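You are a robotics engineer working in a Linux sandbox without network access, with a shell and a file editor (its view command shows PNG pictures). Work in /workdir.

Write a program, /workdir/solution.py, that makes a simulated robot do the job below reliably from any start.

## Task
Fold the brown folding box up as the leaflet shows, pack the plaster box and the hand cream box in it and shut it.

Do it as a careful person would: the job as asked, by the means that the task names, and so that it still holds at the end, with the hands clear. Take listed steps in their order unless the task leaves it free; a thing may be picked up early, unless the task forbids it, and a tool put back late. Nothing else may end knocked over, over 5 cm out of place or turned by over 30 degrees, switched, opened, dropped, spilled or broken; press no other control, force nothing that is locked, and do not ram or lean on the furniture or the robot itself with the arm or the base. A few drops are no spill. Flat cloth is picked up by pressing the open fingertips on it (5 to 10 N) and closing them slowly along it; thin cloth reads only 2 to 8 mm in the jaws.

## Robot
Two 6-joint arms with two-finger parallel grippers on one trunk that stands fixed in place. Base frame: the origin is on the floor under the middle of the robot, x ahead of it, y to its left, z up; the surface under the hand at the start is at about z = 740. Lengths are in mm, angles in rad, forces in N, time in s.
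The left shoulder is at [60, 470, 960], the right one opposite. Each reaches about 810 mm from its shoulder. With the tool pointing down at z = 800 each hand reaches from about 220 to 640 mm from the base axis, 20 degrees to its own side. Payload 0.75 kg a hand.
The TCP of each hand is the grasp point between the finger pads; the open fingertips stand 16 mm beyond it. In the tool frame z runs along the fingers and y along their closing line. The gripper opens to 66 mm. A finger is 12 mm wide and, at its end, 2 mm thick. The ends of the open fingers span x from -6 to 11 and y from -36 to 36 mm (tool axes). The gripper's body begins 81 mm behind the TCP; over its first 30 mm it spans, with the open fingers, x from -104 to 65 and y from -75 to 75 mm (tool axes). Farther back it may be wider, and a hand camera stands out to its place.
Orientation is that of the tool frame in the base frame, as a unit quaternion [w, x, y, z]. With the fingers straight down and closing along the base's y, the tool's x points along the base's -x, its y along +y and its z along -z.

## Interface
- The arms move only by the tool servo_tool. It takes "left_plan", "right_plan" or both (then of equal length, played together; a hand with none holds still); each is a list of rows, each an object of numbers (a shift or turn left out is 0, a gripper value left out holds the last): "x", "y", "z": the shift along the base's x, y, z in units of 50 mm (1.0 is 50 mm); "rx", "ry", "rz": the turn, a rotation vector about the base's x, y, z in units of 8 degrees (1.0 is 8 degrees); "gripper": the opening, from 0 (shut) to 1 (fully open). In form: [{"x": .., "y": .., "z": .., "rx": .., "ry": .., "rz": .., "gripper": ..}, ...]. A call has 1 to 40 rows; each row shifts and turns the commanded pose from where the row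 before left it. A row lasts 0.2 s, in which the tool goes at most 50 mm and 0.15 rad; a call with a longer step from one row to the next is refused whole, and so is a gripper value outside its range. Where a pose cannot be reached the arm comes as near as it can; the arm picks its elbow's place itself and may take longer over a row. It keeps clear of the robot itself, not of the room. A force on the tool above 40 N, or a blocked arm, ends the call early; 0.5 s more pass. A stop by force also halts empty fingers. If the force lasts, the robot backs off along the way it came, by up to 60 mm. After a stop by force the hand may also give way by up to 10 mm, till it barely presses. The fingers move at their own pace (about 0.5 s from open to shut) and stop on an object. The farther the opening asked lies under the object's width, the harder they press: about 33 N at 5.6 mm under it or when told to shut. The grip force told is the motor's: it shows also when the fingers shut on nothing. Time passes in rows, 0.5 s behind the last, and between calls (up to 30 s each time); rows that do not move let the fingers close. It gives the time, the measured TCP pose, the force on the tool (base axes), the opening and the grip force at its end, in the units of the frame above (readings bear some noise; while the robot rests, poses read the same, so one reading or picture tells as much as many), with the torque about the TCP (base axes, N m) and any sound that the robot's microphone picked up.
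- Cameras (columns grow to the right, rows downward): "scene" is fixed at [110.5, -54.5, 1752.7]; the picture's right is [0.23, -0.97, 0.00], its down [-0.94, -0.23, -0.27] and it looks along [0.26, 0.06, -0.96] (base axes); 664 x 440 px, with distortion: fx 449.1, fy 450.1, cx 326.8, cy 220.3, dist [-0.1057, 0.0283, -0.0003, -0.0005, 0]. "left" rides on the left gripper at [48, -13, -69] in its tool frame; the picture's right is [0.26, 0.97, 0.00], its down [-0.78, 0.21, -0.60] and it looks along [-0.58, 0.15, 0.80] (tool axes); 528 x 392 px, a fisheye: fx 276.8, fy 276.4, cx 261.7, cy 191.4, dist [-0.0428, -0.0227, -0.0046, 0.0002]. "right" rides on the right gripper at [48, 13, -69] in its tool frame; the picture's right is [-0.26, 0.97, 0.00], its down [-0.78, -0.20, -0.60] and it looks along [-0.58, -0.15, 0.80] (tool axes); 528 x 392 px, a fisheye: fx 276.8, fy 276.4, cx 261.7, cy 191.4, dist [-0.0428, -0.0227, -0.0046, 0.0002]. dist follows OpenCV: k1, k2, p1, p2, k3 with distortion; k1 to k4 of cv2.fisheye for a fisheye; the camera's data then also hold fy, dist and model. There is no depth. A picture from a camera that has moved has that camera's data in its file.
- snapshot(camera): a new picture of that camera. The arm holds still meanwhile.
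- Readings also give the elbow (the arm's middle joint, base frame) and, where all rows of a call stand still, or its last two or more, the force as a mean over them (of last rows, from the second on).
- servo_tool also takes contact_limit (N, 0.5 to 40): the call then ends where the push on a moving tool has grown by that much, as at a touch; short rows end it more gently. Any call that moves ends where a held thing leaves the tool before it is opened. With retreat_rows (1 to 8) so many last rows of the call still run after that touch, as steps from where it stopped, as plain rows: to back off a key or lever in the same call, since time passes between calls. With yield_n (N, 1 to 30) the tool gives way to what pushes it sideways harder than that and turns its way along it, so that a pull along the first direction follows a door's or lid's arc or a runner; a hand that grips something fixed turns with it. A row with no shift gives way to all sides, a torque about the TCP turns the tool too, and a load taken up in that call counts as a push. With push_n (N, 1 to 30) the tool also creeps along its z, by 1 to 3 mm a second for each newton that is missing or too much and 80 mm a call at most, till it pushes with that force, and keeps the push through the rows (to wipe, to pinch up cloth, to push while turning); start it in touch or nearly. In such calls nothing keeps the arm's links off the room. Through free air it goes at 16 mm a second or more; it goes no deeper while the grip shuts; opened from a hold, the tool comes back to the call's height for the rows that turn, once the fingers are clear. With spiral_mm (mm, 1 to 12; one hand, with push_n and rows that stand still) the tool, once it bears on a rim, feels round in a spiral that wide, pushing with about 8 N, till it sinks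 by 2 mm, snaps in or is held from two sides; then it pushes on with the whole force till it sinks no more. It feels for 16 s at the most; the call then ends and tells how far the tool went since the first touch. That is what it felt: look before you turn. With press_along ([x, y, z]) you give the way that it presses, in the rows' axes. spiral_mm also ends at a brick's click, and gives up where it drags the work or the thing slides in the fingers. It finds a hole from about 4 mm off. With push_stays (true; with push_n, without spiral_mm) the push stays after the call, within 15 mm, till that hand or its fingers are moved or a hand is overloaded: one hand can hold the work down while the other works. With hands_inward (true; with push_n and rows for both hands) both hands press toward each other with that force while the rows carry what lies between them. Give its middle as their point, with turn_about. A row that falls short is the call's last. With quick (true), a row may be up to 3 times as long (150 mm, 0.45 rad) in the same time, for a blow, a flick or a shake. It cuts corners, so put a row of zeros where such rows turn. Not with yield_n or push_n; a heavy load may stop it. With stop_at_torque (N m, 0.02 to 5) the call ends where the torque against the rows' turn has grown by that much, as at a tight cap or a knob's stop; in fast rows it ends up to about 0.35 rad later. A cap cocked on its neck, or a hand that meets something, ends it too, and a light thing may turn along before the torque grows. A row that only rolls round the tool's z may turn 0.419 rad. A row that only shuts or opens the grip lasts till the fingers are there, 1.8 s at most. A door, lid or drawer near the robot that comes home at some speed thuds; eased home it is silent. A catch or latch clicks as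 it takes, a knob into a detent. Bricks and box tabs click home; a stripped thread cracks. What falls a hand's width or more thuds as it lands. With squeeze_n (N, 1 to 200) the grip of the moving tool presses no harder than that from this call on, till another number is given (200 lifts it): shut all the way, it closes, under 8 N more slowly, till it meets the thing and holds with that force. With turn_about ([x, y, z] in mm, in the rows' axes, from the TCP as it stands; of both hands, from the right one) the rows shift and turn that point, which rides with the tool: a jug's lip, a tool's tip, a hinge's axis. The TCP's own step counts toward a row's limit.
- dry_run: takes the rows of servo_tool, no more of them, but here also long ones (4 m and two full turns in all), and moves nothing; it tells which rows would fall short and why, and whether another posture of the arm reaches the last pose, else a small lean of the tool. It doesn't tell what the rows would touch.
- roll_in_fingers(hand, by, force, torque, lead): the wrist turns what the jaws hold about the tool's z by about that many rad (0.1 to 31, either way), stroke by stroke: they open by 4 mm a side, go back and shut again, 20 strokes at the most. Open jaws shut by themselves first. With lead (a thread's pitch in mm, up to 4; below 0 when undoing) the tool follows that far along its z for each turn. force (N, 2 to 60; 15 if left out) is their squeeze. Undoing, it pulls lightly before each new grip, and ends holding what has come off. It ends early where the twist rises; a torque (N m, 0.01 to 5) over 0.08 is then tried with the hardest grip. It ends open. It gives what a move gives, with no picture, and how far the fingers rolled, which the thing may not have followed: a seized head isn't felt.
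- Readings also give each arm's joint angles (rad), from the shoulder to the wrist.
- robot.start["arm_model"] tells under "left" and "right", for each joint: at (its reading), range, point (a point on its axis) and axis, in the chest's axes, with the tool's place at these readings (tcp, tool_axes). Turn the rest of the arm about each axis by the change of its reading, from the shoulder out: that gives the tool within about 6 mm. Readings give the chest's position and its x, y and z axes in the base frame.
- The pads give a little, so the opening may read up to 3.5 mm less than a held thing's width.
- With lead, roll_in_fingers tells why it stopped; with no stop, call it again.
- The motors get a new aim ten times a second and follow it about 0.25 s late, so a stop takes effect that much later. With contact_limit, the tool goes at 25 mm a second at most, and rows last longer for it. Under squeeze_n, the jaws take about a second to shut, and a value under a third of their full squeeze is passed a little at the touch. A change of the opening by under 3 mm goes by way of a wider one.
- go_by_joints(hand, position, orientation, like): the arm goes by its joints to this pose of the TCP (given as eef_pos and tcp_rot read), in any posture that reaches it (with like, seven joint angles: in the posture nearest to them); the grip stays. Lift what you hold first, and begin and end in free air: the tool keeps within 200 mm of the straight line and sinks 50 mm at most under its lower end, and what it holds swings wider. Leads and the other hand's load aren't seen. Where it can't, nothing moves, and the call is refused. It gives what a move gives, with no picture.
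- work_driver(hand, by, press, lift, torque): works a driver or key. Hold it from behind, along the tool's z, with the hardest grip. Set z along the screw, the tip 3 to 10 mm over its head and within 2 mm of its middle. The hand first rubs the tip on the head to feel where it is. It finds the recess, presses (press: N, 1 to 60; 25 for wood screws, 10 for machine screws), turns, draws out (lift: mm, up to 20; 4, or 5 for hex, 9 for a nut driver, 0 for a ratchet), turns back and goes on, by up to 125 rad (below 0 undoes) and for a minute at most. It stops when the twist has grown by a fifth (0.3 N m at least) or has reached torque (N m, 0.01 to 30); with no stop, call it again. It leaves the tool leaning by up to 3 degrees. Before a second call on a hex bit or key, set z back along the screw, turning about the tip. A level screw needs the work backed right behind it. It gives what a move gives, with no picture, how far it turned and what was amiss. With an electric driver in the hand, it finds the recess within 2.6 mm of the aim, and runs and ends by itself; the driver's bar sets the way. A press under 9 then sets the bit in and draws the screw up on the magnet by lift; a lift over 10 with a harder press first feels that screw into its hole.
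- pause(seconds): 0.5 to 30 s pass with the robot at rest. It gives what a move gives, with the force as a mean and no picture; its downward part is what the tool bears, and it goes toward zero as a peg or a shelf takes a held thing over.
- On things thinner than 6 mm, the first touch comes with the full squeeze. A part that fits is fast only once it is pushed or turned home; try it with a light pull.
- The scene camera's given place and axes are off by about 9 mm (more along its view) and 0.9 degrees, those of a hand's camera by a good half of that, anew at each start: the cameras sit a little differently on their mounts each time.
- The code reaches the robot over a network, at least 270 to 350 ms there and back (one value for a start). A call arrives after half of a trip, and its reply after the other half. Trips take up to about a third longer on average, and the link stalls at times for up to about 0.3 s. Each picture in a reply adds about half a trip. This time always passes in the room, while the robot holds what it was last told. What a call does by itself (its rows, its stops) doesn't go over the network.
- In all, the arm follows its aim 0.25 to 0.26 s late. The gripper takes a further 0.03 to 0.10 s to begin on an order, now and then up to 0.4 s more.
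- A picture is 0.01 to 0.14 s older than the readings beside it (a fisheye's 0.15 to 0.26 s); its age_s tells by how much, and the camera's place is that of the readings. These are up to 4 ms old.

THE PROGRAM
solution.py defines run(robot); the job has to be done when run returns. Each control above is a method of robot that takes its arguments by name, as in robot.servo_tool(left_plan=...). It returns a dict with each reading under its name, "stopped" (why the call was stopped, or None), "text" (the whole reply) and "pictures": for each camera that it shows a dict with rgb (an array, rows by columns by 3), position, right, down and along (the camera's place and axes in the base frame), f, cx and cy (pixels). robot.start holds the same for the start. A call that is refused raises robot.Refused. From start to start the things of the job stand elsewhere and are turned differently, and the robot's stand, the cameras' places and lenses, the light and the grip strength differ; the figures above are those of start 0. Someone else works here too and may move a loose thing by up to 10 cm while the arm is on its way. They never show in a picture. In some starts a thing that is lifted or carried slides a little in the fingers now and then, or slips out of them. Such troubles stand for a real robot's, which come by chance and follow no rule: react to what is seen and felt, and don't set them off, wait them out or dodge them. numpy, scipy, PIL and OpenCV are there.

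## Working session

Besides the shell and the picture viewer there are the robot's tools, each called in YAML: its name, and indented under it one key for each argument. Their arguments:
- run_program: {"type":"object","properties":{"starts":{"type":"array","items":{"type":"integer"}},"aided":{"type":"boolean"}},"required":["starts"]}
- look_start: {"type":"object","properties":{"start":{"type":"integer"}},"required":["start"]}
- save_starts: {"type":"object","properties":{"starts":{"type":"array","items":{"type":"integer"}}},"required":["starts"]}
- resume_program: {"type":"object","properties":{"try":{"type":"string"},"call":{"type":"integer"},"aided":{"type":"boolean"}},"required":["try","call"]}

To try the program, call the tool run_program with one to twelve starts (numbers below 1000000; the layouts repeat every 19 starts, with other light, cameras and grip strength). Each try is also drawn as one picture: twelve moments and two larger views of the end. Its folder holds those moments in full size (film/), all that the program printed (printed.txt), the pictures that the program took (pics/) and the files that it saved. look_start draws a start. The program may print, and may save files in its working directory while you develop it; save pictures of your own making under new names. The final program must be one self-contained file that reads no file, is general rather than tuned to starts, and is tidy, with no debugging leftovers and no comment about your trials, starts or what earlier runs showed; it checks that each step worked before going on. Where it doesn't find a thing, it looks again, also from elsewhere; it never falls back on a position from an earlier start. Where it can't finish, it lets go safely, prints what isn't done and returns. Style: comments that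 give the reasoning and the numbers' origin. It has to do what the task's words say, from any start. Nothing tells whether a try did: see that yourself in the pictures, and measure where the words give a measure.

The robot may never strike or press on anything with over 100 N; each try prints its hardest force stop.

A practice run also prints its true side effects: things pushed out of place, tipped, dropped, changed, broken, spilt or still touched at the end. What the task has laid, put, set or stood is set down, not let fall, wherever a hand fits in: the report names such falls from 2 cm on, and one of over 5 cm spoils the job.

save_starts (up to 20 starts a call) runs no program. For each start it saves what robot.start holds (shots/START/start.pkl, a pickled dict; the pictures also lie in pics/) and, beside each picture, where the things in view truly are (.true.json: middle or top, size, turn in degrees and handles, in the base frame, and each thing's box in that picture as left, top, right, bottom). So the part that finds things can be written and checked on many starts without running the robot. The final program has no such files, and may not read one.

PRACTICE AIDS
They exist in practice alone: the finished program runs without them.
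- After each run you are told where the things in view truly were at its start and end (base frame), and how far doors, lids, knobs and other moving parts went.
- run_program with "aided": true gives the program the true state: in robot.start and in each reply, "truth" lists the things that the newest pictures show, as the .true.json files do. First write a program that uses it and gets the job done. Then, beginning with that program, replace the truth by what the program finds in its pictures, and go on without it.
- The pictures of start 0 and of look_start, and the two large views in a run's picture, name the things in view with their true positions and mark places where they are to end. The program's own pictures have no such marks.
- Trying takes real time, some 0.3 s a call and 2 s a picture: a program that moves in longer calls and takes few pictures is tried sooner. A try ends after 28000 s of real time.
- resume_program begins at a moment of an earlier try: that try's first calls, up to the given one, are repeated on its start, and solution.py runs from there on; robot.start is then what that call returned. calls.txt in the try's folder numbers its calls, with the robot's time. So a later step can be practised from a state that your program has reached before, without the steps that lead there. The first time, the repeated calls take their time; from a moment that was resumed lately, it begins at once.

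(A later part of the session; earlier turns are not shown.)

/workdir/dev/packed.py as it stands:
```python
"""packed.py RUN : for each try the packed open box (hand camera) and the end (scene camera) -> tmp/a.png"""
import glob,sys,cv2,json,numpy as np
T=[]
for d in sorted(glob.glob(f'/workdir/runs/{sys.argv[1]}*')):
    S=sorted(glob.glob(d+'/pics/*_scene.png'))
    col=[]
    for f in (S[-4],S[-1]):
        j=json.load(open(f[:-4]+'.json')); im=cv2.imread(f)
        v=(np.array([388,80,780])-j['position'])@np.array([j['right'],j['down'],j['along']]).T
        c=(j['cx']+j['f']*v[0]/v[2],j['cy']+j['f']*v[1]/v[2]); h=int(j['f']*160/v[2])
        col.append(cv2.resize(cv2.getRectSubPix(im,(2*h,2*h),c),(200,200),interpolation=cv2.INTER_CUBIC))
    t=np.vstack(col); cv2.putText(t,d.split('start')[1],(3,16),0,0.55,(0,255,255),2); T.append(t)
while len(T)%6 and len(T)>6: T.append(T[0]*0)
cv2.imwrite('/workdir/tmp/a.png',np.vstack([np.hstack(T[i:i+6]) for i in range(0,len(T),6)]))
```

run_program:
  starts: [436,437,438,439,440,441,442,443,444,445,446,447]

```text
start 436: the program ran to its end; ended at 1017 s after 421 calls; force stops 0; side effects: none; picture: runs/109_start436/film.png
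truly, at the start (base frame, mm): brown folding box middle [392.0, 78.0, 741.0], turned 32.0 degrees; plaster box middle [474.0, -170.0, 751.0], turned 173.0 degrees; brown folding box inside top [391.0, 80.0, 743.0], turned 32.0 degrees; hand cream box middle [366.0, -270.0, 753.0], turned 68.0 degrees; brown folding box left back ear middle [242.0, 106.0, 741.0], turned to 0.0 degrees (shut 90.0, open 0.0); brown folding box left side middle [296.0, 19.0, 741.0], turned to -0.0 degrees (shut 90.0, open 0.0); yellow-taped parcel middle [338.0, -435.0, 761.0], turned -93.0 degrees; brown folding box back wall middle [338.0, 166.0, 741.0], turned to -0.0 degrees (shut 90.0, open 0.0); brown folding box left front ear middle [350.0, -68.0, 741.0], turned to -0.0 degrees (shut 90.0, open 0.0); brown folding box left lid wing middle [198.0, 199.0, 741.0], turned to 0.0 degrees (shut 90.0, open 0.0); brown folding box lid middle [286.0, 249.0, 741.0], turned to -0.0 degrees (shut 90.0, open 0.0); brown folding box inner wall middle [477.0, -60.0, 741.0], turned to -0.0 degrees (shut 90.0, open 0.0); brown folding box front wall middle [446.0, -10.0, 741.0], turned to -0.0 degrees (shut 90.0, open 0.0); brown folding box wall top middle [462.0, -35.0, 741.0], turned to -0.0 degrees (shut 90.0, open 0.0); brown folding box right back ear middle [434.0, 225.0, 741.0], turned to 0.0 degrees (shut 90.0, open 0.0); orange-taped parcel middle [338.0, -528.0, 766.0], turned -87.0 degrees
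truly, at the end (base frame, mm): brown folding box inside top [388.0, 74.0, 743.0], turned 3.0 degrees; yellow-taped parcel middle [338.0, -435.0, 761.0], turned -93.0 degrees; orange-taped parcel middle [338.0, -528.0, 766.0], turned -87.0 degrees; purple-taped parcel middle [338.0, -621.0, 763.0], turned -91.0 degrees; green face cloth middle [458.0, 533.0, 758.0], its own corners [[379.0, 535.0, 745.0], [461.0, 465.0, 743.0], [606.0, 580.0, 743.0], [356.0, 582.0, 743.0]], 39% lying open; red-taped parcel middle [338.0, -714.0, 765.0], turned -88.0 degrees; route basket middle [515.0, -620.0, 787.0], turned -90.0 degrees; brown folding box back wall middle [385.0, 150.0, 768.0], turned to 87.8 degrees (shut 90.0, open 0.0); brown folding box lid middle [388.0, 79.0, 792.0], turned to 94.3 degrees (shut 90.0, open 0.0); green-taped parcel middle [338.0, -807.0, 768.0], turned -89.0 degrees; brown folding box left lid wing middle [307.0, 73.0, 772.0], turned to 92.9 degrees (shut 90.0, open 0.0); brown folding box left side middle [302.0, 68.0, 768.0], turned to 89.8 degrees (shut 90.0, open 0.0)
truly, parts that move: brown folding box left back ear turns from 90 (shut) to 0 (open) degrees: 0 at the start, -70.1 to 150.1 on the way, 89.5 at the end; brown folding box left side turns from 90 (shut) to 0 (open) degrees: -0 at the start, -0 to 160.4 on the way, 89.8 at the end; brown folding box back wall turns from 90 (shut) to 0 (open) degrees: -0 at the start, -1.6 to 90.5 on the way, 87.8 at the end; brown folding box left front ear turns from 90 (shut) to 0 (open) degrees: -0 at the start, -76.8 to 148.7 on the way, 89.6 at the end; brown folding box left lid wing turns from 90 (shut) to 0 (open) degrees: 0 at the start, -0.1 to 156.5 on the way, 92.9 at the end;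 brown folding box lid turns from 90 (shut) to 0 (open) degrees: -0 at the start, -0.5 to 94.3 on the way, 94.3 at the end; brown folding box inner wall turns from 90 (shut) to 0 (open) degrees: -0 at the start, -3.3 to 107.2 on the way, 84.4 at the end; brown folding box front wall turns from 90 (shut) to 0 (open) degrees: -0 at the start, -0 to 90.5 on the way, 89.5 at the end
The box is folded, packed and shut.

start 437: the program ran to its end; ended at 997 s after 403 calls; force stops 0; side effects: none; picture: runs/109_start437/film.png
truly, at the start (base frame, mm): brown folding box middle [420.0, 70.0, 741.0], turned 11.0 degrees; plaster box middle [569.0, -234.0, 751.0], turned 138.0 degrees; brown folding box inside top [420.0, 72.0, 743.0], turned 11.0 degrees; hand cream box middle [347.0, -199.0, 753.0], turned -101.0 degrees; brown folding box left back ear middle [290.0, 149.0, 741.0], turned to 0.0 degrees (shut 90.0, open 0.0); brown folding box left side middle [309.0, 48.0, 741.0], turned to -0.0 degrees (shut 90.0, open 0.0); brown folding box back wall middle [400.0, 172.0, 741.0], turned to -0.0 degrees (shut 90.0, open 0.0); yellow-taped parcel middle [338.0, -435.0, 761.0], turned -93.0 degrees; brown folding box left lid wing middle [280.0, 251.0, 741.0], turned to 0.0 degrees (shut 90.0, open 0.0); brown folding box lid middle [381.0, 268.0, 741.0], turned to 0.0 degrees (shut 90.0, open 0.0); brown folding box inner wall middle [452.0, -89.0, 741.0], turned to -0.0 degrees (shut 90.0, open 0.0); brown folding box left front ear middle [329.0, -52.0, 741.0], turned to -0.0 degrees (shut 90.0, open 0.0); brown folding box front wall middle [440.0, -31.0, 741.0], turned to -0.0 degrees (shut 90.0, open 0.0); brown folding box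 right back ear middle [511.0, 193.0, 741.0], turned to 0.0 degrees (shut 90.0, open 0.0); brown folding box right side middle [531.0, 92.0, 741.0], turned to -0.0 degrees (shut 90.0, open 0.0); brown folding box wall top middle [446.0, -60.0, 741.0], turned to -0.0 degrees (shut 90.0, open 0.0)
truly, at the end (base frame, mm): brown folding box middle [386.0, 63.0, 741.0], turned 0.0 degrees; brown folding box inside top [386.0, 65.0, 743.0], turned 0.0 degrees; yellow-taped parcel middle [338.0, -435.0, 761.0], turned -93.0 degrees; orange-taped parcel middle [338.0, -528.0, 766.0], turned -87.0 degrees; green face cloth middle [458.0, 533.0, 758.0], its own corners [[379.0, 535.0, 745.0], [461.0, 465.0, 743.0], [606.0, 580.0, 743.0], [356.0, 582.0, 743.0]], 39% lying open; purple-taped parcel middle [338.0, -621.0, 763.0], turned -91.0 degrees; red-taped parcel middle [338.0, -714.0, 765.0], turned -88.0 degrees; route basket middle [515.0, -620.0, 787.0], turned -90.0 degrees; brown folding box back wall middle [386.0, 140.0, 768.0], turned to 87.7 degrees (shut 90.0, open 0.0); brown folding box lid middle [386.0, 70.0, 792.0], turned to 94.2 degrees (shut 90.0, open 0.0); brown folding box left lid wing middle [304.0, 67.0, 772.0], turned to 92.4 degrees (shut 90.0, open 0.0); green-taped parcel middle [338.0, -807.0, 768.0], turned -89.0 degrees; brown folding box left side middle [299.0, 63.0, 768.0], turned to 90.1 degrees (shut 90.0, open 0.0)
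truly, parts that move: brown folding box left back ear turns from 90 (shut) to 0 (open) degrees: 0 at the start, -72.2 to 151.5 on the way, 89.5 at the end; brown folding box left side turns from 90 (shut) to 0 (open) degrees: -0 at the start, -0 to 160.7 on the way, 90.1 at the end; brown folding box back wall turns from 90 (shut) to 0 (open) degrees: -0 at the start, -1.8 to 90.5 on the way, 87.7 at the end; brown folding box left lid wing turns from 90 (shut) to 0 (open) degrees: 0 at the start, 0 to 155.5 on the way, 92.4 at the end; brown folding box lid turns from 90 (shut) to 0 (open) degrees: 0 at the start, -0.6 to 94.2 on the way, 94.2 at the end; brown folding box inner wall turns from 90 (shut) to 0 (open) degrees: -0 at the start, -3.3 to 108.6 on the way, 84.4 at the end; brown folding box left front ear turns from 90 (shut) to 0 (open) degrees: -0 at the start, -77.6 to 149.4 on the way, 89.6 at the end; brown folding box front wall turns from 90 (shut) to 0 (open) degrees: -0 at the start, -0 to 90.5 on the way, 89.5 at the end
The box is folded, packed and shut.

start 438: the program ran to its end; ended at 980 s after 396 calls; force stops 0; side effects: none; picture: runs/109_start438/film.png
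truly, at the start (base frame, mm): brown folding box middle [395.0, 141.0, 741.0], turned -1.0 degrees; plaster box middle [509.0, -233.0, 751.0], turned -142.0 degrees; brown folding box inside top [395.0, 143.0, 743.0], turned -1.0 degrees; hand cream box middle [315.0, -154.0, 753.0], turned -117.0 degrees; brown folding box left side middle [282.0, 143.0, 741.0], turned to -0.0 degrees (shut 90.0, open 0.0); brown folding box left front ear middle [280.0, 41.0, 741.0], turned to -0.0 degrees (shut 90.0, open 0.0); brown folding box front wall middle [393.0, 38.0, 741.0], turned to -0.0 degrees (shut 90.0, open 0.0); brown folding box wall top middle [393.0, 8.0, 741.0], turned to -0.0 degrees (shut 90.0, open 0.0); brown folding box left back ear middle [284.0, 246.0, 741.0], turned to 0.0 degrees (shut 90.0, open 0.0); brown folding box back wall middle [397.0, 245.0, 741.0], turned to -0.0 degrees (shut 90.0, open 0.0); brown folding box inner wall middle [392.0, -21.0, 741.0], turned to -0.0 degrees (shut 90.0, open 0.0); brown folding box right side middle [508.0, 140.0, 741.0], turned to -0.0 degrees (shut 90.0, open 0.0); brown folding box right front ear middle [506.0, 37.0, 741.0], turned to -0.0 degrees (shut 90.0, open 0.0); brown folding box right back ear middle [510.0, 242.0, 741.0], turned to 0.0 degrees (shut 90.0, open 0.0); brown folding box left lid wing middle [297.0, 348.0, 741.0], turned to 0.0 degrees (shut 90.0, open 0.0); brown folding box lid middle [399.0, 343.0, 741.0], turned to 0.0 degrees (shut 90.0, open 0.0)
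truly, at the end (base frame, mm): brown folding box middle [389.0, 79.0, 741.0], turned 4.0 degrees; brown folding box inside top [388.0, 81.0, 743.0], turned 4.0 degrees; orange-taped parcel middle [338.0, -478.0, 766.0], turned -87.0 degrees; yellow-taped parcel middle [338.0, -385.0, 761.0], turned -93.0 degrees; purple-taped parcel middle [338.0, -571.0, 763.0], turned -91.0 degrees; green face cloth middle [458.0, 583.0, 758.0], its own corners [[379.0, 585.0, 745.0], [461.0, 515.0, 743.0], [606.0, 630.0, 743.0], [356.0, 632.0, 743.0]], 39% lying open; red-taped parcel middle [338.0, -664.0, 765.0], turned -88.0 degrees; route basket middle [515.0, -570.0, 787.0], turned -90.0 degrees; brown folding box back wall middle [383.0, 156.0, 768.0], turned to 87.7 degrees (shut 90.0, open 0.0); green-taped parcel middle [338.0, -757.0, 768.0], turned -89.0 degrees; brown folding box lid middle [388.0, 86.0, 792.0], turned to 94.2 degrees (shut 90.0, open 0.0); brown folding box left lid wing middle [307.0, 78.0, 772.0], turned to 92.7 degrees (shut 90.0, open 0.0); brown folding box left side middle [302.0, 73.0, 768.0], turned to 90.1 degrees (shut 90.0, open 0.0)
truly, parts that move: brown folding box left side turns from 90 (shut) to 0 (open) degrees: -0 at the start, -0 to 160.5 on the way, 90.1 at the end; brown folding box left front ear turns from 90 (shut) to 0 (open) degrees: -0 at the start, -77.1 to 149 on the way, 89.6 at the end; brown folding box front wall turns from 90 (shut) to 0 (open) degrees: -0 at the start, -0 to 90.5 on the way, 89.5 at the end; brown folding box wall top turns from 90 (shut) to 0 (open) degrees: -0 at the start, -0.1 to 97.5 on the way, 92.7 at the end; brown folding box left back ear turns from 90 (shut) to 0 (open) degrees: 0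 at the start, -70.8 to 149.2 on the way, 89.5 at the end; brown folding box back wall turns from 90 (shut) to 0 (open) degrees: -0 at the start, -1.8 to 90.5 on the way, 87.7 at the end; brown folding box inner wall turns from 90 (shut) to 0 (open) degrees: -0 at the start, -2.2 to 109.3 on the way, 86.6 at the end; brown folding box right side turns from 90 (shut) to 0 (open) degrees: -0 at the start, -0 to 160.3 on the way, 90.2 at the end
The box is folded, packed and shut.

start 439: the program ran to its end; ended at 1025 s after 409 calls; force stops 0; side effects: none; picture: runs/109_start439/film.png
truly, at the start (base frame, mm): brown folding box middle [440.0, -8.0, 741.0], turned 11.0 degrees; plaster box middle [527.0, -322.0, 751.0], turned 170.0 degrees; brown folding box inside top [440.0, -6.0, 743.0], turned 11.0 degrees; hand cream box middle [338.0, -326.0, 753.0], turned 142.0 degrees; brown folding box left back ear middle [309.0, 70.0, 741.0], turned to 0.0 degrees (shut 90.0, open 0.0); yellow-taped parcel middle [338.0, -535.0, 761.0], turned -93.0 degrees; brown folding box left side middle [329.0, -30.0, 741.0], turned to -0.0 degrees (shut 90.0, open 0.0); brown folding box left lid wing middle [299.0, 172.0, 741.0], turned to 0.0 degrees (shut 90.0, open 0.0); brown folding box back wall middle [420.0, 94.0, 741.0], turned to -0.0 degrees (shut 90.0, open 0.0); brown folding box inner wall middle [473.0, -167.0, 741.0], turned to -0.0 degrees (shut 90.0, open 0.0); brown folding box lid middle [400.0, 190.0, 741.0], turned to 0.0 degrees (shut 90.0, open 0.0); brown folding box left front ear middle [350.0, -131.0, 741.0], turned to -0.0 degrees (shut 90.0, open 0.0); orange-taped parcel middle [338.0, -628.0, 766.0], turned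 -87.0 degrees; brown folding box wall top middle [467.0, -138.0, 741.0], turned to -0.0 degrees (shut 90.0, open 0.0); brown folding box front wall middle [461.0, -109.0, 741.0], turned to -0.0 degrees (shut 90.0, open 0.0); brown folding box right back ear middle [531.0, 115.0, 741.0], turned to 0.0 degrees (shut 90.0, open 0.0)
truly, at the end (base frame, mm): brown folding box middle [389.0, 73.0, 741.0], turned 4.0 degrees; brown folding box inside top [389.0, 75.0, 743.0], turned 4.0 degrees; yellow-taped parcel middle [338.0, -535.0, 761.0], turned -93.0 degrees; green face cloth middle [457.0, 443.0, 757.0], its own corners [[373.0, 431.0, 746.0], [450.0, 352.0, 743.0], [608.0, 484.0, 743.0], [352.0, 493.0, 744.0]], 41% lying open; orange-taped parcel middle [338.0, -628.0, 766.0], turned -87.0 degrees; purple-taped parcel middle [338.0, -721.0, 763.0], turned -91.0 degrees; brown folding box back wall middle [384.0, 151.0, 768.0], turned to 87.7 degrees (shut 90.0, open 0.0); brown folding box lid middle [389.0, 80.0, 792.0], turned to 94.3 degrees (shut 90.0, open 0.0); route basket middle [515.0, -720.0, 787.0], turned -90.0 degrees; brown folding box left lid wing middle [308.0, 72.0, 772.0], turned to 91.6 degrees (shut 90.0, open 0.0); brown folding box left side middle [303.0, 67.0, 768.0], turned to 90.1 degrees (shut 90.0, open 0.0)
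truly, parts that move: brown folding box left back ear turns from 90 (shut) to 0 (open) degrees: 0 at the start, -69.7 to 150.8 on the way, 89.5 at the end; brown folding box left side turns from 90 (shut) to 0 (open) degrees: -0 at the start, -0 to 159.6 on the way, 90.1 at the end; brown folding box left lid wing turns from 90 (shut) to 0 (open) degrees: 0 at the start, 0 to 154.7 on the way, 91.6 at the end; brown folding box back wall turns from 90 (shut) to 0 (open) degrees: -0 at the start, -5.2 to 90.5 on the way, 87.7 at the end; brown folding box inner wall turns from 90 (shut) to 0 (open) degrees: -0 at the start, -1.3 to 108.6 on the way, 84.4 at the end; brown folding box lid turns from 90 (shut) to 0 (open) degrees: 0 at the start, -3.8 to 94.3 on the way, 94.3 at the end; brown folding box left front ear turns from 90 (shut) to 0 (open) degrees: -0 at the start, -74.2 to 149.2 on the way, 89.6 at the end; brown folding box wall top turns from 90 (shut) to 0 (open) degrees: -0 at the start, -0.9 to 97.4 on the way, 94.8 at the end
The box is folded, packed and shut.

start 440: the program ran to its end; ended at 1013 s after 408 calls; force stops 0; side effects: none; picture: runs/109_start440/film.png
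truly, at the start (base frame, mm): brown folding box middle [420.0, 142.0, 741.0], turned -2.0 degrees; plaster box middle [514.0, -264.0, 751.0], turned -161.0 degrees; brown folding box inside top [420.0, 143.0, 743.0], turned -2.0 degrees; hand cream box middle [370.0, -257.0, 753.0], turned 52.0 degrees; brown folding box left front ear middle [304.0, 42.0, 741.0], turned to -0.0 degrees (shut 90.0, open 0.0); brown folding box left side middle [307.0, 145.0, 741.0], turned to -0.0 degrees (shut 90.0, open 0.0); brown folding box inner wall middle [416.0, -21.0, 741.0], turned to -0.0 degrees (shut 90.0, open 0.0); yellow-taped parcel middle [338.0, -385.0, 761.0], turned -93.0 degrees; brown folding box front wall middle [417.0, 38.0, 741.0], turned to -0.0 degrees (shut 90.0, open 0.0); brown folding box wall top middle [416.0, 9.0, 741.0], turned to -0.0 degrees (shut 90.0, open 0.0); brown folding box left back ear middle [310.0, 247.0, 741.0], turned to 0.0 degrees (shut 90.0, open 0.0); brown folding box back wall middle [423.0, 245.0, 741.0], turned to -0.0 degrees (shut 90.0, open 0.0); orange-taped parcel middle [338.0, -478.0, 766.0], turned -87.0 degrees; brown folding box left lid wing middle [324.0, 349.0, 741.0], turned to 0.0 degrees (shut 90.0, open 0.0); brown folding box right front ear middle [530.0, 36.0, 741.0], turned to -0.0 degrees (shut 90.0, open 0.0); brown folding box right side middle [533.0, 138.0, 741.0], turned to -0.0 degrees (shut 90.0, open 0.0)
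truly, at the end (base frame, mm): brown folding box middle [379.0, 65.0, 741.0], turned 3.0 degrees; brown folding box inside top [379.0, 67.0, 743.0], turned 3.0 degrees; orange-taped parcel middle [338.0, -478.0, 766.0], turned -87.0 degrees; yellow-taped parcel middle [338.0, -385.0, 761.0], turned -93.0 degrees; purple-taped parcel middle [338.0, -571.0, 763.0], turned -91.0 degrees; green face cloth middle [458.0, 583.0, 758.0], its own corners [[379.0, 585.0, 745.0], [461.0, 515.0, 743.0], [606.0, 630.0, 743.0], [356.0, 632.0, 743.0]], 39% lying open; red-taped parcel middle [338.0, -664.0, 765.0], turned -88.0 degrees; route basket middle [515.0, -570.0, 787.0], turned -90.0 degrees; brown folding box back wall middle [376.0, 143.0, 768.0], turned to 87.7 degrees (shut 90.0, open 0.0); green-taped parcel middle [338.0, -757.0, 768.0], turned -89.0 degrees; brown folding box lid middle [379.0, 72.0, 793.0], turned to 93.4 degrees (shut 90.0, open 0.0)
truly, parts that move: brown folding box left front ear turns from 90 (shut) to 0 (open) degrees: -0 at the start, -76.3 to 151.9 on the way, 89.6 at the end; brown folding box left side turns from 90 (shut) to 0 (open) degrees: -0 at the start, -0 to 160.3 on the way, 90.1 at the end; brown folding box inner wall turns from 90 (shut) to 0 (open) degrees: -0 at the start, -1.1 to 108.6 on the way, 84.4 at the end; brown folding box front wall turns from 90 (shut) to 0 (open) degrees: -0 at the start, -0 to 90.5 on the way, 89.5 at the end; brown folding box wall top turns from 90 (shut) to 0 (open) degrees: -0 at the start, -0.5 to 97.4 on the way, 94.8 at the end; brown folding box left back ear turns from 90 (shut) to 0 (open) degrees: 0 at the start, -70.1 to 151.1 on the way, 89.5 at the end; brown folding box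 back wall turns from 90 (shut) to 0 (open) degrees: -0 at the start, -1.5 to 90.5 on the way, 87.7 at the end; brown folding box left lid wing turns from 90 (shut) to 0 (open) degrees: 0 at the start, 0 to 154.9 on the way, 92.1 at the end
The box is folded, packed and shut.

start 441: the program ran to its end; ended at 975 s after 400 calls; force stops 0; side effects: none; picture: runs/109_start441/film.png
truly, at the start (base frame, mm): brown folding box middle [434.0, 161.0, 741.0], turned 12.0 degrees; plaster box middle [495.0, -186.0, 751.0], turned 42.0 degrees; brown folding box inside top [434.0, 163.0, 743.0], turned 12.0 degrees; hand cream box middle [325.0, -140.0, 753.0], turned -122.0 degrees; brown folding box left side middle [323.0, 137.0, 741.0], turned to -0.0 degrees (shut 90.0, open 0.0); brown folding box back wall middle [412.0, 262.0, 741.0], turned to -0.0 degrees (shut 90.0, open 0.0); brown folding box left back ear middle [302.0, 237.0, 741.0], turned to 0.0 degrees (shut 90.0, open 0.0); brown folding box front wall middle [456.0, 60.0, 741.0], turned to -0.0 degrees (shut 90.0, open 0.0); brown folding box left front ear middle [345.0, 37.0, 741.0], turned to -0.0 degrees (shut 90.0, open 0.0); brown folding box wall top middle [462.0, 31.0, 741.0], turned to -0.0 degrees (shut 90.0, open 0.0); brown folding box right side middle [545.0, 185.0, 741.0], turned to -0.0 degrees (shut 90.0, open 0.0); brown folding box inner wall middle [469.0, 2.0, 741.0], turned to -0.0 degrees (shut 90.0, open 0.0); brown folding box right back ear middle [523.0, 285.0, 741.0], turned to 0.0 degrees (shut 90.0, open 0.0); brown folding box right front ear middle [566.0, 85.0, 741.0], turned to -0.0 degrees (shut 90.0, open 0.0); brown folding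 box lid middle [391.0, 358.0, 741.0], turned to 0.0 degrees (shut 90.0, open 0.0); brown folding box left lid wing middle [291.0, 339.0, 741.0], turned to 0.0 degrees (shut 90.0, open 0.0)
truly, at the end (base frame, mm): brown folding box middle [384.0, 70.0, 741.0], turned 4.0 degrees; brown folding box inside top [384.0, 71.0, 743.0], turned 4.0 degrees; orange-taped parcel middle [338.0, -428.0, 766.0], turned -87.0 degrees; purple-taped parcel middle [338.0, -521.0, 763.0], turned -91.0 degrees; yellow-taped parcel middle [338.0, -335.0, 761.0], turned -93.0 degrees; red-taped parcel middle [338.0, -614.0, 765.0], turned -88.0 degrees; route basket middle [515.0, -520.0, 787.0], turned -90.0 degrees; green face cloth middle [458.0, 633.0, 758.0], its own corners [[379.0, 635.0, 745.0], [461.0, 565.0, 743.0], [606.0, 680.0, 743.0], [356.0, 682.0, 743.0]], 39% lying open; green-taped parcel middle [338.0, -707.0, 768.0], turned -89.0 degrees; brown folding box back wall middle [378.0, 147.0, 768.0], turned to 87.7 degrees (shut 90.0, open 0.0); brown folding box lid middle [383.0, 77.0, 793.0], turned to 93.7 degrees (shut 90.0, open 0.0); brown folding box left lid wing middle [303.0, 68.0, 772.0], turned to 92.5 degrees (shut 90.0, open 0.0)
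truly, parts that move: brown folding box left side turns from 90 (shut) to 0 (open) degrees: -0 at the start, -0 to 160.4 on the way, 90 at the end; brown folding box back wall turns from 90 (shut) to 0 (open) degrees: -0 at the start, -1.6 to 90.5 on the way, 87.7 at the end; brown folding box left back ear turns from 90 (shut) to 0 (open) degrees: 0 at the start, -70.3 to 150.9 on the way, 89.5 at the end; brown folding box front wall turns from 90 (shut) to 0 (open) degrees: -0 at the start, -0 to 90.5 on the way, 89.5 at the end; brown folding box left front ear turns from 90 (shut) to 0 (open) degrees: -0 at the start, -76.7 to 148.6 on the way, 89.6 at the end; brown folding box wall top turns from 90 (shut) to 0 (open) degrees: -0 at the start, -0.1 to 97.6 on the way, 82.1 at the end; brown folding box right side turns from 90 (shut) to 0 (open) degrees: -0 at the start, -0 to 160.4 on the way, 90 at the end; brown folding box inner wall turns from 90 (shut) to 0 (open) degrees: -0 at the start, -2.6 to 109.4 on the way, 97.1 at the end
The box is folded, packed and shut.

start 442: the program ran to its end; ended at 1021 s after 430 calls; force stops 0; side effects: none; picture: runs/109_start442/film.png
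truly, at the start (base frame, mm): brown folding box middle [391.0, 131.0, 741.0], turned 18.0 degrees; plaster box middle [535.0, -159.0, 751.0], turned 93.0 degrees; brown folding box inside top [390.0, 133.0, 743.0], turned 18.0 degrees; hand cream box middle [371.0, -178.0, 753.0], turned 66.0 degrees; brown folding box left front ear middle [314.0, -1.0, 741.0], turned to -0.0 degrees (shut 90.0, open 0.0); brown folding box inner wall middle [440.0, -23.0, 741.0], turned to -0.0 degrees (shut 90.0, open 0.0); yellow-taped parcel middle [338.0, -335.0, 761.0], turned -93.0 degrees; brown folding box wall top middle [431.0, 5.0, 741.0], turned to -0.0 degrees (shut 90.0, open 0.0); brown folding box front wall middle [422.0, 33.0, 741.0], turned to -0.0 degrees (shut 90.0, open 0.0); brown folding box left back ear middle [252.0, 195.0, 741.0], turned to 0.0 degrees (shut 90.0, open 0.0); brown folding box left side middle [283.0, 97.0, 741.0], turned to -0.0 degrees (shut 90.0, open 0.0); brown folding box back wall middle [359.0, 230.0, 741.0], turned to -0.0 degrees (shut 90.0, open 0.0); brown folding box left lid wing middle [231.0, 295.0, 741.0], turned to 0.0 degrees (shut 90.0, open 0.0); brown folding box lid middle [330.0, 323.0, 741.0], turned to 0.0 degrees (shut 90.0, open 0.0); orange-taped parcel middle [338.0, -428.0, 766.0], turned -87.0 degrees; brown folding box right back ear middle [467.0, 264.0, 741.0], turned to 0.0 degrees (shut 90.0, open 0.0)
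truly, at the end (base frame, mm): brown folding box middle [394.0, 71.0, 741.0], turned 0.0 degrees; brown folding box inside top [394.0, 72.0, 743.0], turned 0.0 degrees; orange-taped parcel middle [338.0, -428.0, 766.0], turned -87.0 degrees; purple-taped parcel middle [338.0, -521.0, 763.0], turned -91.0 degrees; yellow-taped parcel middle [338.0, -335.0, 761.0], turned -93.0 degrees; red-taped parcel middle [338.0, -614.0, 765.0], turned -88.0 degrees; route basket middle [515.0, -520.0, 787.0], turned -90.0 degrees; green face cloth middle [458.0, 633.0, 758.0], its own corners [[379.0, 635.0, 745.0], [461.0, 565.0, 743.0], [606.0, 680.0, 743.0], [356.0, 682.0, 743.0]], 39% lying open; green-taped parcel middle [338.0, -707.0, 768.0], turned -89.0 degrees; brown folding box back wall middle [394.0, 148.0, 768.0], turned to 87.7 degrees (shut 90.0, open 0.0); brown folding box lid middle [394.0, 78.0, 792.0], turned to 94.2 degrees (shut 90.0, open 0.0); brown folding box left lid wing middle [312.0, 75.0, 772.0], turned to 90.9 degrees (shut 90.0, open 0.0); brown folding box left side middle [308.0, 71.0, 768.0], turned to 90.2 degrees (shut 90.0, open 0.0)
truly, parts that move: brown folding box left front ear turns from 90 (shut) to 0 (open) degrees: -0 at the start, -77.2 to 149.5 on the way, 89.6 at the end; brown folding box inner wall turns from 90 (shut) to 0 (open) degrees: -0 at the start, -1.8 to 109 on the way, 87.7 at the end; brown folding box wall top turns from 90 (shut) to 0 (open) degrees: -0 at the start, -0.1 to 97.7 on the way, 91.5 at the end; brown folding box front wall turns from 90 (shut) to 0 (open) degrees: -0 at the start, -0 to 90.5 on the way, 89.5 at the end; brown folding box left back ear turns from 90 (shut) to 0 (open) degrees: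 0 at the start, -70.8 to 151.8 on the way, 89.5 at the end; brown folding box left side turns from 90 (shut) to 0 (open) degrees: -0 at the start, -0 to 160.5 on the way, 90.2 at the end; brown folding box back wall turns from 90 (shut) to 0 (open) degrees: -0 at the start, -1.7 to 90.5 on the way, 87.7 at the end; brown folding box left lid wing turns from 90 (shut) to 0 (open) degrees: 0 at the start, 0 to 152.9 on the way, 90.9 at the end
The box is folded, packed and shut.

start 443: the program ran to its end; ended at 1041 s after 425 calls; force stops 0; side effects: none; picture: runs/109_start443/film.png
truly, at the start (base frame, mm): brown folding box middle [412.0, 75.0, 741.0], turned 28.0 degrees; plaster box middle [567.0, -120.0, 751.0], turned -144.0 degrees; brown folding box inside top [412.0, 77.0, 743.0], turned 28.0 degrees; hand cream box middle [478.0, -262.0, 753.0], turned 107.0 degrees; brown folding box back wall middle [364.0, 167.0, 741.0], turned to -0.0 degrees (shut 90.0, open 0.0); brown folding box left back ear middle [265.0, 113.0, 741.0], turned to 0.0 degrees (shut 90.0, open 0.0); brown folding box left side middle [312.0, 23.0, 741.0], turned to -0.0 degrees (shut 90.0, open 0.0); brown folding box lid middle [319.0, 253.0, 741.0], turned to -0.0 degrees (shut 90.0, open 0.0); brown folding box left lid wing middle [227.0, 209.0, 741.0], turned to 0.0 degrees (shut 90.0, open 0.0); brown folding box right back ear middle [465.0, 219.0, 741.0], turned to 0.0 degrees (shut 90.0, open 0.0); brown folding box left front ear middle [360.0, -68.0, 741.0], turned to -0.0 degrees (shut 90.0, open 0.0); brown folding box right side middle [513.0, 128.0, 741.0], turned to -0.0 degrees (shut 90.0, open 0.0); brown folding box right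 lid wing middle [408.0, 304.0, 741.0], turned to 0.0 degrees (shut 90.0, open 0.0); brown folding box front wall middle [461.0, -16.0, 741.0], turned to -0.0 degrees (shut 90.0, open 0.0); brown folding box lid flap middle [275.0, 336.0, 741.0], turned to 0.0 degrees (shut 90.0, open 0.0); brown folding box wall top middle [475.0, -42.0, 741.0], turned to -0.0 degrees (shut 90.0, open 0.0)
truly, at the end (base frame, mm): brown folding box middle [395.0, 74.0, 741.0], turned 3.0 degrees; brown folding box inside top [395.0, 76.0, 743.0], turned 3.0 degrees; orange-taped parcel middle [338.0, -478.0, 766.0], turned -87.0 degrees; yellow-taped parcel middle [338.0, -385.0, 761.0], turned -93.0 degrees; purple-taped parcel middle [338.0, -571.0, 763.0], turned -91.0 degrees; green face cloth middle [458.0, 583.0, 758.0], its own corners [[379.0, 585.0, 745.0], [461.0, 515.0, 743.0], [606.0, 630.0, 743.0], [356.0, 632.0, 743.0]], 39% lying open; red-taped parcel middle [338.0, -664.0, 765.0], turned -88.0 degrees; route basket middle [515.0, -570.0, 787.0], turned -90.0 degrees; brown folding box back wall middle [391.0, 152.0, 768.0], turned to 87.8 degrees (shut 90.0, open 0.0); green-taped parcel middle [338.0, -757.0, 768.0], turned -89.0 degrees; brown folding box lid middle [395.0, 81.0, 792.0], turned to 94.3 degrees (shut 90.0, open 0.0); brown folding box left lid wing middle [314.0, 75.0, 772.0], turned to 92.8 degrees (shut 90.0, open 0.0); brown folding box left side middle [308.0, 70.0, 768.0], turned to 89.8 degrees (shut 90.0, open 0.0)
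truly, parts that move: brown folding box back wall turns from 90 (shut) to 0 (open) degrees: -0 at the start, -2 to 90.5 on the way, 87.8 at the end; brown folding box left back ear turns from 90 (shut) to 0 (open) degrees: 0 at the start, -71.4 to 148.6 on the way, 89.5 at the end; brown folding box left side turns from 90 (shut) to 0 (open) degrees: -0 at the start, -0 to 160.6 on the way, 89.8 at the end; brown folding box lid turns from 90 (shut) to 0 (open) degrees: -0 at the start, -0.9 to 94.3 on the way, 94.3 at the end; brown folding box left lid wing turns from 90 (shut) to 0 (open) degrees: 0 at the start, 0 to 156.4 on the way, 92.8 at the end; brown folding box right back ear turns from 90 (shut) to 0 (open) degrees: 0 at the start, -73.4 to 150.8 on the way, 89.5 at the end; brown folding box left front ear turns from 90 (shut) to 0 (open) degrees: -0 at the start, -77.2 to 149.3 on the way, 89.6 at the end; brown folding box right side turns from 90 (shut) to 0 (open) degrees: -0 at the start, -0 to 160.6 on the way, 90.2 at the end
The box is folded, packed and shut.

start 444: the program ran to its end; ended at 989 s after 403 calls; force stops 0; side effects: none; picture: runs/109_start444/film.png
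truly, at the start (base frame, mm): brown folding box middle [423.0, -5.0, 741.0], turned -16.0 degrees; plaster box middle [566.0, -283.0, 751.0], turned -97.0 degrees; brown folding box inside top [424.0, -4.0, 743.0], turned -16.0 degrees; hand cream box middle [392.0, -302.0, 753.0], turned 133.0 degrees; brown folding box left side middle [314.0, 26.0, 741.0], turned to -0.0 degrees (shut 90.0, open 0.0); brown folding box left front ear middle [286.0, -73.0, 741.0], turned to -0.0 degrees (shut 90.0, open 0.0); brown folding box left back ear middle [343.0, 124.0, 741.0], turned to 0.0 degrees (shut 90.0, open 0.0); brown folding box front wall middle [395.0, -105.0, 741.0], turned to -0.0 degrees (shut 90.0, open 0.0); brown folding box back wall middle [452.0, 94.0, 741.0], turned to -0.0 degrees (shut 90.0, open 0.0); brown folding box wall top middle [387.0, -133.0, 741.0], turned to -0.0 degrees (shut 90.0, open 0.0); brown folding box inner wall middle [379.0, -162.0, 741.0], turned to -0.0 degrees (shut 90.0, open 0.0); brown folding box right side middle [532.0, -36.0, 741.0], turned to -0.0 degrees (shut 90.0, open 0.0); yellow-taped parcel middle [338.0, -435.0, 761.0], turned -93.0 degrees; brown folding box right front ear middle [504.0, -135.0, 741.0], turned to -0.0 degrees (shut 90.0, open 0.0); brown folding box right back ear middle [560.0, 62.0, 741.0], turned to 0.0 degrees (shut 90.0, open 0.0); orange-taped parcel middle [338.0, -528.0, 766.0], turned -87.0 degrees
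truly, at the end (base frame, mm): brown folding box middle [389.0, 78.0, 741.0], turned 2.0 degrees; brown folding box inside top [389.0, 79.0, 743.0], turned 2.0 degrees; yellow-taped parcel middle [338.0, -435.0, 761.0], turned -93.0 degrees; orange-taped parcel middle [338.0, -528.0, 766.0], turned -87.0 degrees; purple-taped parcel middle [338.0, -621.0, 763.0], turned -91.0 degrees; green face cloth middle [458.0, 533.0, 758.0], its own corners [[379.0, 535.0, 745.0], [461.0, 465.0, 743.0], [606.0, 580.0, 743.0], [356.0, 582.0, 743.0]], 39% lying open; red-taped parcel middle [338.0, -714.0, 765.0], turned -88.0 degrees; route basket middle [515.0, -620.0, 787.0], turned -90.0 degrees; brown folding box back wall middle [387.0, 155.0, 768.0], turned to 87.7 degrees (shut 90.0, open 0.0); brown folding box lid middle [389.0, 85.0, 792.0], turned to 94.3 degrees (shut 90.0, open 0.0); brown folding box left lid wing middle [308.0, 80.0, 772.0], turned to 92.3 degrees (shut 90.0, open 0.0); brown folding box left side middle [303.0, 75.0, 768.0], turned to 90.1 degrees (shut 90.0, open 0.0); green-taped parcel middle [338.0, -807.0, 768.0], turned -89.0 degrees
truly, parts that move: brown folding box left side turns from 90 (shut) to 0 (open) degrees: -0 at the start, -0 to 160.7 on the way, 90.1 at the end; brown folding box left front ear turns from 90 (shut) to 0 (open) degrees: -0 at the start, -77.6 to 148.5 on the way, 89.6 at the end; brown folding box left back ear turns from 90 (shut) to 0 (open) degrees: 0 at the start, -72.1 to 148.7 on the way, 89.5 at the end; brown folding box front wall turns from 90 (shut) to 0 (open) degrees: -0 at the start, -0 to 90.5 on the way, 89.5 at the end; brown folding box back wall turns from 90 (shut) to 0 (open) degrees: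 -0 at the start, -1.7 to 90.5 on the way, 87.7 at the end; brown folding box wall top turns from 90 (shut) to 0 (open) degrees: -0 at the start, -0.2 to 97.6 on the way, 82.1 at the end; brown folding box inner wall turns from 90 (shut) to 0 (open) degrees: -0 at the start, -2.5 to 109.1 on the way, 97 at the end; brown folding box right side turns from 90 (shut) to 0 (open) degrees: -0 at the start, -0 to 160.4 on the way, 90.2 at the end
The box is folded, packed and shut.

start 445: the program ran to its end; ended at 1057 s after 434 calls; force stops 1, the hardest at 40 N; side effects: none; picture: runs/109_start445/film.png
truly, at the start (base frame, mm): brown folding box middle [420.0, 134.0, 741.0], turned -33.0 degrees; plaster box middle [509.0, -188.0, 751.0], turned -29.0 degrees; brown folding box inside top [421.0, 135.0, 743.0], turned -33.0 degrees; hand cream box middle [346.0, -104.0, 753.0], turned 2.0 degrees; brown folding box right front ear middle [460.0, -13.0, 741.0], turned to -0.0 degrees (shut 90.0, open 0.0); brown folding box inner wall middle [332.0, -3.0, 741.0], turned to -0.0 degrees (shut 90.0, open 0.0); yellow-taped parcel middle [338.0, -335.0, 761.0], turned -93.0 degrees; brown folding box wall top middle [348.0, 22.0, 741.0], turned to -0.0 degrees (shut 90.0, open 0.0); brown folding box left front ear middle [270.0, 108.0, 741.0], turned to -0.0 degrees (shut 90.0, open 0.0); brown folding box left side middle [325.0, 195.0, 741.0], turned to -0.0 degrees (shut 90.0, open 0.0); brown folding box front wall middle [364.0, 47.0, 741.0], turned to -0.0 degrees (shut 90.0, open 0.0); brown folding box left back ear middle [380.0, 281.0, 741.0], turned to 0.0 degrees (shut 90.0, open 0.0); brown folding box back wall middle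 [476.0, 221.0, 741.0], turned to -0.0 degrees (shut 90.0, open 0.0); orange-taped parcel middle [338.0, -428.0, 766.0], turned -87.0 degrees; brown folding box right side middle [515.0, 73.0, 741.0], turned to -0.0 degrees (shut 90.0, open 0.0); brown folding box right back ear middle [570.0, 160.0, 741.0], turned to 0.0 degrees (shut 90.0, open 0.0)
truly, at the end (base frame, mm): brown folding box middle [382.0, 71.0, 741.0], turned 0.0 degrees; brown folding box inside top [382.0, 73.0, 743.0], turned 0.0 degrees; orange-taped parcel middle [338.0, -428.0, 766.0], turned -87.0 degrees; purple-taped parcel middle [338.0, -521.0, 763.0], turned -91.0 degrees; yellow-taped parcel middle [338.0, -335.0, 761.0], turned -93.0 degrees; red-taped parcel middle [338.0, -614.0, 765.0], turned -88.0 degrees; route basket middle [515.0, -520.0, 787.0], turned -90.0 degrees; green face cloth middle [458.0, 633.0, 758.0], its own corners [[379.0, 635.0, 745.0], [461.0, 565.0, 743.0], [606.0, 680.0, 743.0], [356.0, 682.0, 743.0]], 39% lying open; green-taped parcel middle [338.0, -707.0, 768.0], turned -89.0 degrees; brown folding box back wall middle [382.0, 149.0, 768.0], turned to 87.7 degrees (shut 90.0, open 0.0); brown folding box lid middle [382.0, 78.0, 793.0], turned to 93.7 degrees (shut 90.0, open 0.0); brown folding box left lid wing middle [301.0, 75.0, 772.0], turned to 92.4 degrees (shut 90.0, open 0.0); brown folding box left side middle [295.0, 71.0, 768.0], turned to 90.1 degrees (shut 90.0, open 0.0)
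truly, parts that move: brown folding box right front ear turns from 90 (shut) to 0 (open) degrees: -0 at the start, -75.6 to 150.4 on the way, 89.6 at the end; brown folding box inner wall turns from 90 (shut) to 0 (open) degrees: -0 at the start, -2.5 to 108.6 on the way, 85.6 at the end; brown folding box wall top turns from 90 (shut) to 0 (open) degrees: -0 at the start, -0.1 to 97.6 on the way, 93.7 at the end; brown folding box left front ear turns from 90 (shut) to 0 (open) degrees: -0 at the start, -76.9 to 149.7 on the way, 89.6 at the end; brown folding box left side turns from 90 (shut) to 0 (open) degrees: -0 at the start, -0 to 160.5 on the way, 90.1 at the end; brown folding box front wall turns from 90 (shut) to 0 (open) degrees: -0 at the start, -0 to 90.5 on the way, 89.5 at the end; brown folding box left back ear turns from 90 (shut) to 0 (open) degrees: 0 at the start, -70.9 to 149.4 on the way, 89.5 at the end; brown folding box back wall turns from 90 (shut) to 0 (open) degrees: -0 at the start, -1.7 to 90.5 on the way, 87.7 at the end
Trying to raise the near side: stopped in row 4 (right hand): the force on the tool passed its limit at 40 N (the readings are from after the stop); the commanded pose is now the measured one.
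The box is folded, packed and shut.

start 446: the program ran to its end; ended at 978 s after 401 calls; force stops 0; side effects: none; picture: runs/109_start446/film.png
truly, at the start (base frame, mm): brown folding box middle [422.0, 66.0, 741.0], turned 4.0 degrees; plaster box middle [495.0, -320.0, 751.0], turned -171.0 degrees; brown folding box inside top [422.0, 68.0, 743.0], turned 4.0 degrees; hand cream box middle [576.0, -210.0, 753.0], turned 147.0 degrees; brown folding box back wall middle [415.0, 169.0, 741.0], turned to -0.0 degrees (shut 90.0, open 0.0); brown folding box left back ear middle [302.0, 161.0, 741.0], turned to 0.0 degrees (shut 90.0, open 0.0); brown folding box left side middle [309.0, 59.0, 741.0], turned to -0.0 degrees (shut 90.0, open 0.0); brown folding box lid middle [409.0, 267.0, 741.0], turned to 0.0 degrees (shut 90.0, open 0.0); brown folding box right back ear middle [528.0, 176.0, 741.0], turned to 0.0 degrees (shut 90.0, open 0.0); brown folding box left lid wing middle [306.0, 264.0, 741.0], turned to 0.0 degrees (shut 90.0, open 0.0); brown folding box right side middle [535.0, 73.0, 741.0], turned to -0.0 degrees (shut 90.0, open 0.0); brown folding box right lid wing middle [511.0, 277.0, 741.0], turned to 0.0 degrees (shut 90.0, open 0.0); brown folding box front wall middle [428.0, -37.0, 741.0], turned to -0.0 degrees (shut 90.0, open 0.0); brown folding box left front ear middle [316.0, -44.0, 741.0], turned to -0.0 degrees (shut 90.0, open 0.0); brown folding box wall top middle [430.0, -67.0, 741.0], turned to -0.0 degrees (shut 90.0, open 0.0); brown folding box lid flap middle [403.0, 360.0, 741.0], turned to 0.0 degrees (shut 90.0, open 0.0)
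truly, at the end (base frame, mm): brown folding box middle [386.0, 60.0, 741.0], turned 2.0 degrees; brown folding box inside top [386.0, 61.0, 743.0], turned 2.0 degrees; yellow-taped parcel middle [388.0, -435.0, 761.0], turned -93.0 degrees; orange-taped parcel middle [388.0, -528.0, 766.0], turned -87.0 degrees; purple-taped parcel middle [388.0, -621.0, 763.0], turned -91.0 degrees; green face cloth middle [508.0, 533.0, 758.0], its own corners [[429.0, 536.0, 745.0], [511.0, 465.0, 743.0], [656.0, 580.0, 743.0], [406.0, 582.0, 743.0]], 39% lying open; red-taped parcel middle [388.0, -714.0, 765.0], turned -88.0 degrees; brown folding box back wall middle [384.0, 137.0, 768.0], turned to 87.7 degrees (shut 90.0, open 0.0); route basket middle [565.0, -620.0, 787.0], turned -90.0 degrees; brown folding box lid middle [386.0, 67.0, 792.0], turned to 94.3 degrees (shut 90.0, open 0.0); brown folding box left lid wing middle [305.0, 62.0, 772.0], turned to 92.4 degrees (shut 90.0, open 0.0); green-taped parcel middle [388.0, -807.0, 768.0], turned -89.0 degrees
truly, parts that move: brown folding box back wall turns from 90 (shut) to 0 (open) degrees: -0 at the start, -1.7 to 90.5 on the way, 87.7 at the end; brown folding box left back ear turns from 90 (shut) to 0 (open) degrees: 0 at the start, -72.1 to 148.1 on the way, 89.5 at the end; brown folding box left side turns from 90 (shut) to 0 (open) degrees: -0 at the start, -0 to 160.7 on the way, 90.2 at the end; brown folding box lid turns from 90 (shut) to 0 (open) degrees: 0 at the start, -0.5 to 94.3 on the way, 94.3 at the end; brown folding box right back ear turns from 90 (shut) to 0 (open) degrees: 0 at the start, -74.3 to 151.8 on the way, 89.5 at the end; brown folding box left lid wing turns from 90 (shut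) to 0 (open) degrees: 0 at the start, 0 to 155.7 on the way, 92.4 at the end; brown folding box right side turns from 90 (shut) to 0 (open) degrees: -0 at the start, -0 to 160.6 on the way, 90.1 at the end; brown folding box right lid wing turns from 90 (shut) to 0 (open) degrees: 0 at the start, -0.1 to 155.5 on the way, 92.3 at the end
The box is folded, packed and shut.

start 447: the program ran to its end; ended at 1052 s after 431 calls; force stops 0; side effects: none; picture: runs/109_start447/film.png
truly, at the start (base frame, mm): brown folding box middle [427.0, 254.0, 741.0], turned -21.0 degrees; plaster box middle [455.0, -29.0, 751.0], turned 104.0 degrees; brown folding box inside top [427.0, 255.0, 743.0], turned -21.0 degrees; hand cream box middle [352.0, -82.0, 753.0], turned 105.0 degrees; brown folding box left back ear middle [357.0, 390.0, 741.0], turned to 0.0 degrees (shut 90.0, open 0.0); brown folding box back wall middle [463.0, 350.0, 741.0], turned to -0.0 degrees (shut 90.0, open 0.0); brown folding box left side middle [321.0, 294.0, 741.0], turned to -0.0 degrees (shut 90.0, open 0.0); brown folding box left lid wing middle [404.0, 481.0, 741.0], turned to 0.0 degrees (shut 90.0, open 0.0); brown folding box lid middle [498.0, 442.0, 741.0], turned to 0.0 degrees (shut 90.0, open 0.0); brown folding box right back ear middle [569.0, 309.0, 741.0], turned to 0.0 degrees (shut 90.0, open 0.0); brown folding box left front ear middle [285.0, 198.0, 741.0], turned to -0.0 degrees (shut 90.0, open 0.0); brown folding box front wall middle [390.0, 157.0, 741.0], turned to -0.0 degrees (shut 90.0, open 0.0); yellow-taped parcel middle [338.0, -235.0, 761.0], turned -93.0 degrees; brown folding box right side middle [532.0, 213.0, 741.0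], turned to -0.0 degrees (shut 90.0, open 0.0); brown folding box right lid wing middle [595.0, 408.0, 741.0], turned to 0.0 degrees (shut 90.0, open 0.0); brown folding box wall top middle [379.0, 129.0, 741.0], turned to -0.0 degrees (shut 90.0, open 0.0)
truly, at the end (base frame, mm): brown folding box middle [390.0, 70.0, 741.0], turned 3.0 degrees; brown folding box inside top [390.0, 71.0, 743.0], turned 3.0 degrees; purple-taped parcel middle [338.0, -421.0, 763.0], turned -91.0 degrees; red-taped parcel middle [338.0, -514.0, 765.0], turned -88.0 degrees; orange-taped parcel middle [338.0, -328.0, 766.0], turned -87.0 degrees; green-taped parcel middle [338.0, -607.0, 768.0], turned -89.0 degrees; yellow-taped parcel middle [338.0, -235.0, 761.0], turned -93.0 degrees; route basket middle [518.0, -430.0, 787.0], turned -90.0 degrees; brown folding box back wall middle [387.0, 147.0, 768.0], turned to 87.8 degrees (shut 90.0, open 0.0); green face cloth middle [458.0, 733.0, 758.0], its own corners [[379.0, 735.0, 745.0], [461.0, 665.0, 743.0], [606.0, 780.0, 743.0], [356.0, 782.0, 743.0]], 39% lying open; brown folding box lid middle [390.0, 77.0, 792.0], turned to 94.4 degrees (shut 90.0, open 0.0); brown folding box left lid wing middle [309.0, 70.0, 771.0], turned to 92.6 degrees (shut 90.0, open 0.0); brown folding box left side middle [304.0, 65.0, 768.0], turned to 90.2 degrees (shut 90.0, open 0.0)
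truly, parts that move: brown folding box left back ear turns from 90 (shut) to 0 (open) degrees: 0 at the start, -69.6 to 150.7 on the way, 89.5 at the end; brown folding box back wall turns from 90 (shut) to 0 (open) degrees: -0 at the start, -1.7 to 90.5 on the way, 87.8 at the end; brown folding box left side turns from 90 (shut) to 0 (open) degrees: -0 at the start, -0 to 160.3 on the way, 90.2 at the end; brown folding box left lid wing turns from 90 (shut) to 0 (open) degrees: 0 at the start, 0 to 156 on the way, 92.6 at the end; brown folding box lid turns from 90 (shut) to 0 (open) degrees: 0 at the start, -0.5 to 94.4 on the way, 94.4 at the end; brown folding box right back ear turns from 90 (shut) to 0 (open) degrees: 0 at the start, -72.1 to 151.7 on the way, 89.5 at the end; brown folding box left front ear turns from 90 (shut) to 0 (open) degrees: -0 at the start, -76.4 to 151.3 on the way, 89.6 at the end; brown folding box front wall turns from 90 (shut) to 0 (open) degrees: -0 at the start, -0 to 90.5 on the way, 89.5 at the end
The box is folded, packed and shut.
```

```bash
cd /workdir && python3 dev/packed.py 109; cmp solution.py tmp/sol_109.py && echo same; rm -rf __pycache__ src/__pycache__; ls
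```

```text
same
dev
pics
runs
shots
solution.py
src
start0
tmp
```

View /workdir/tmp/a.png

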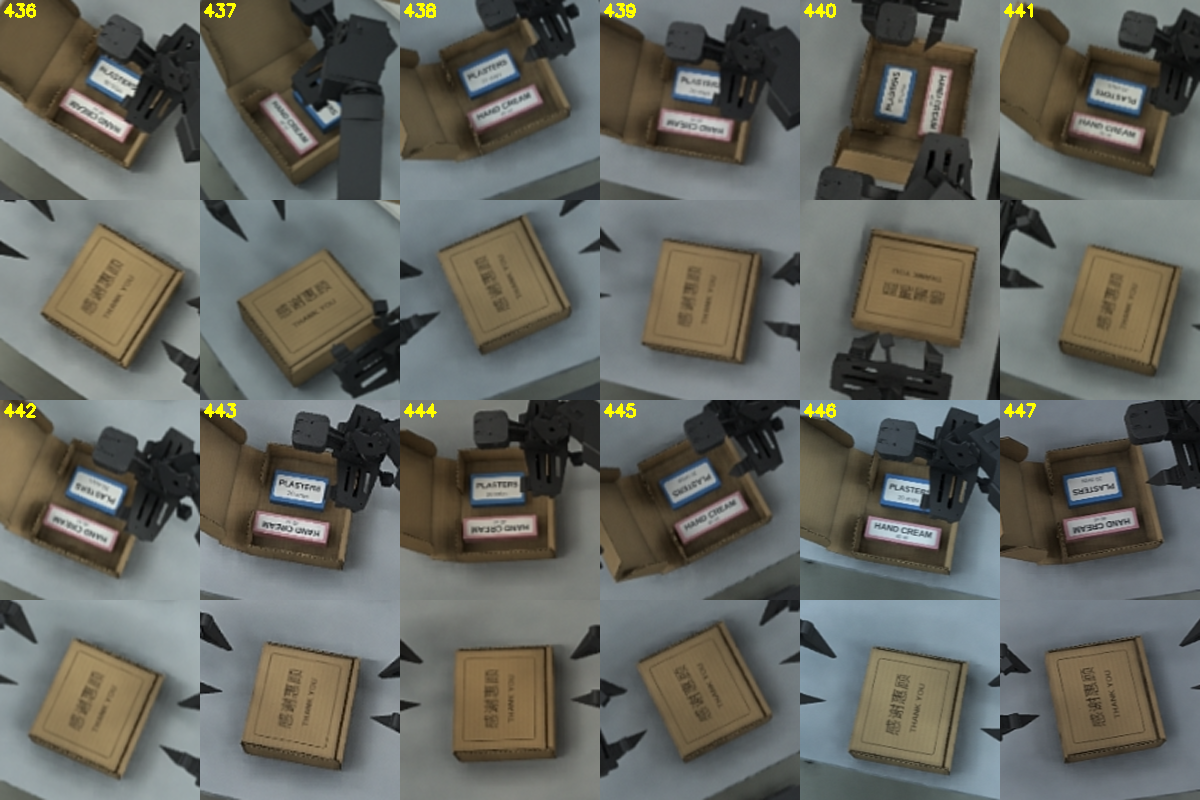

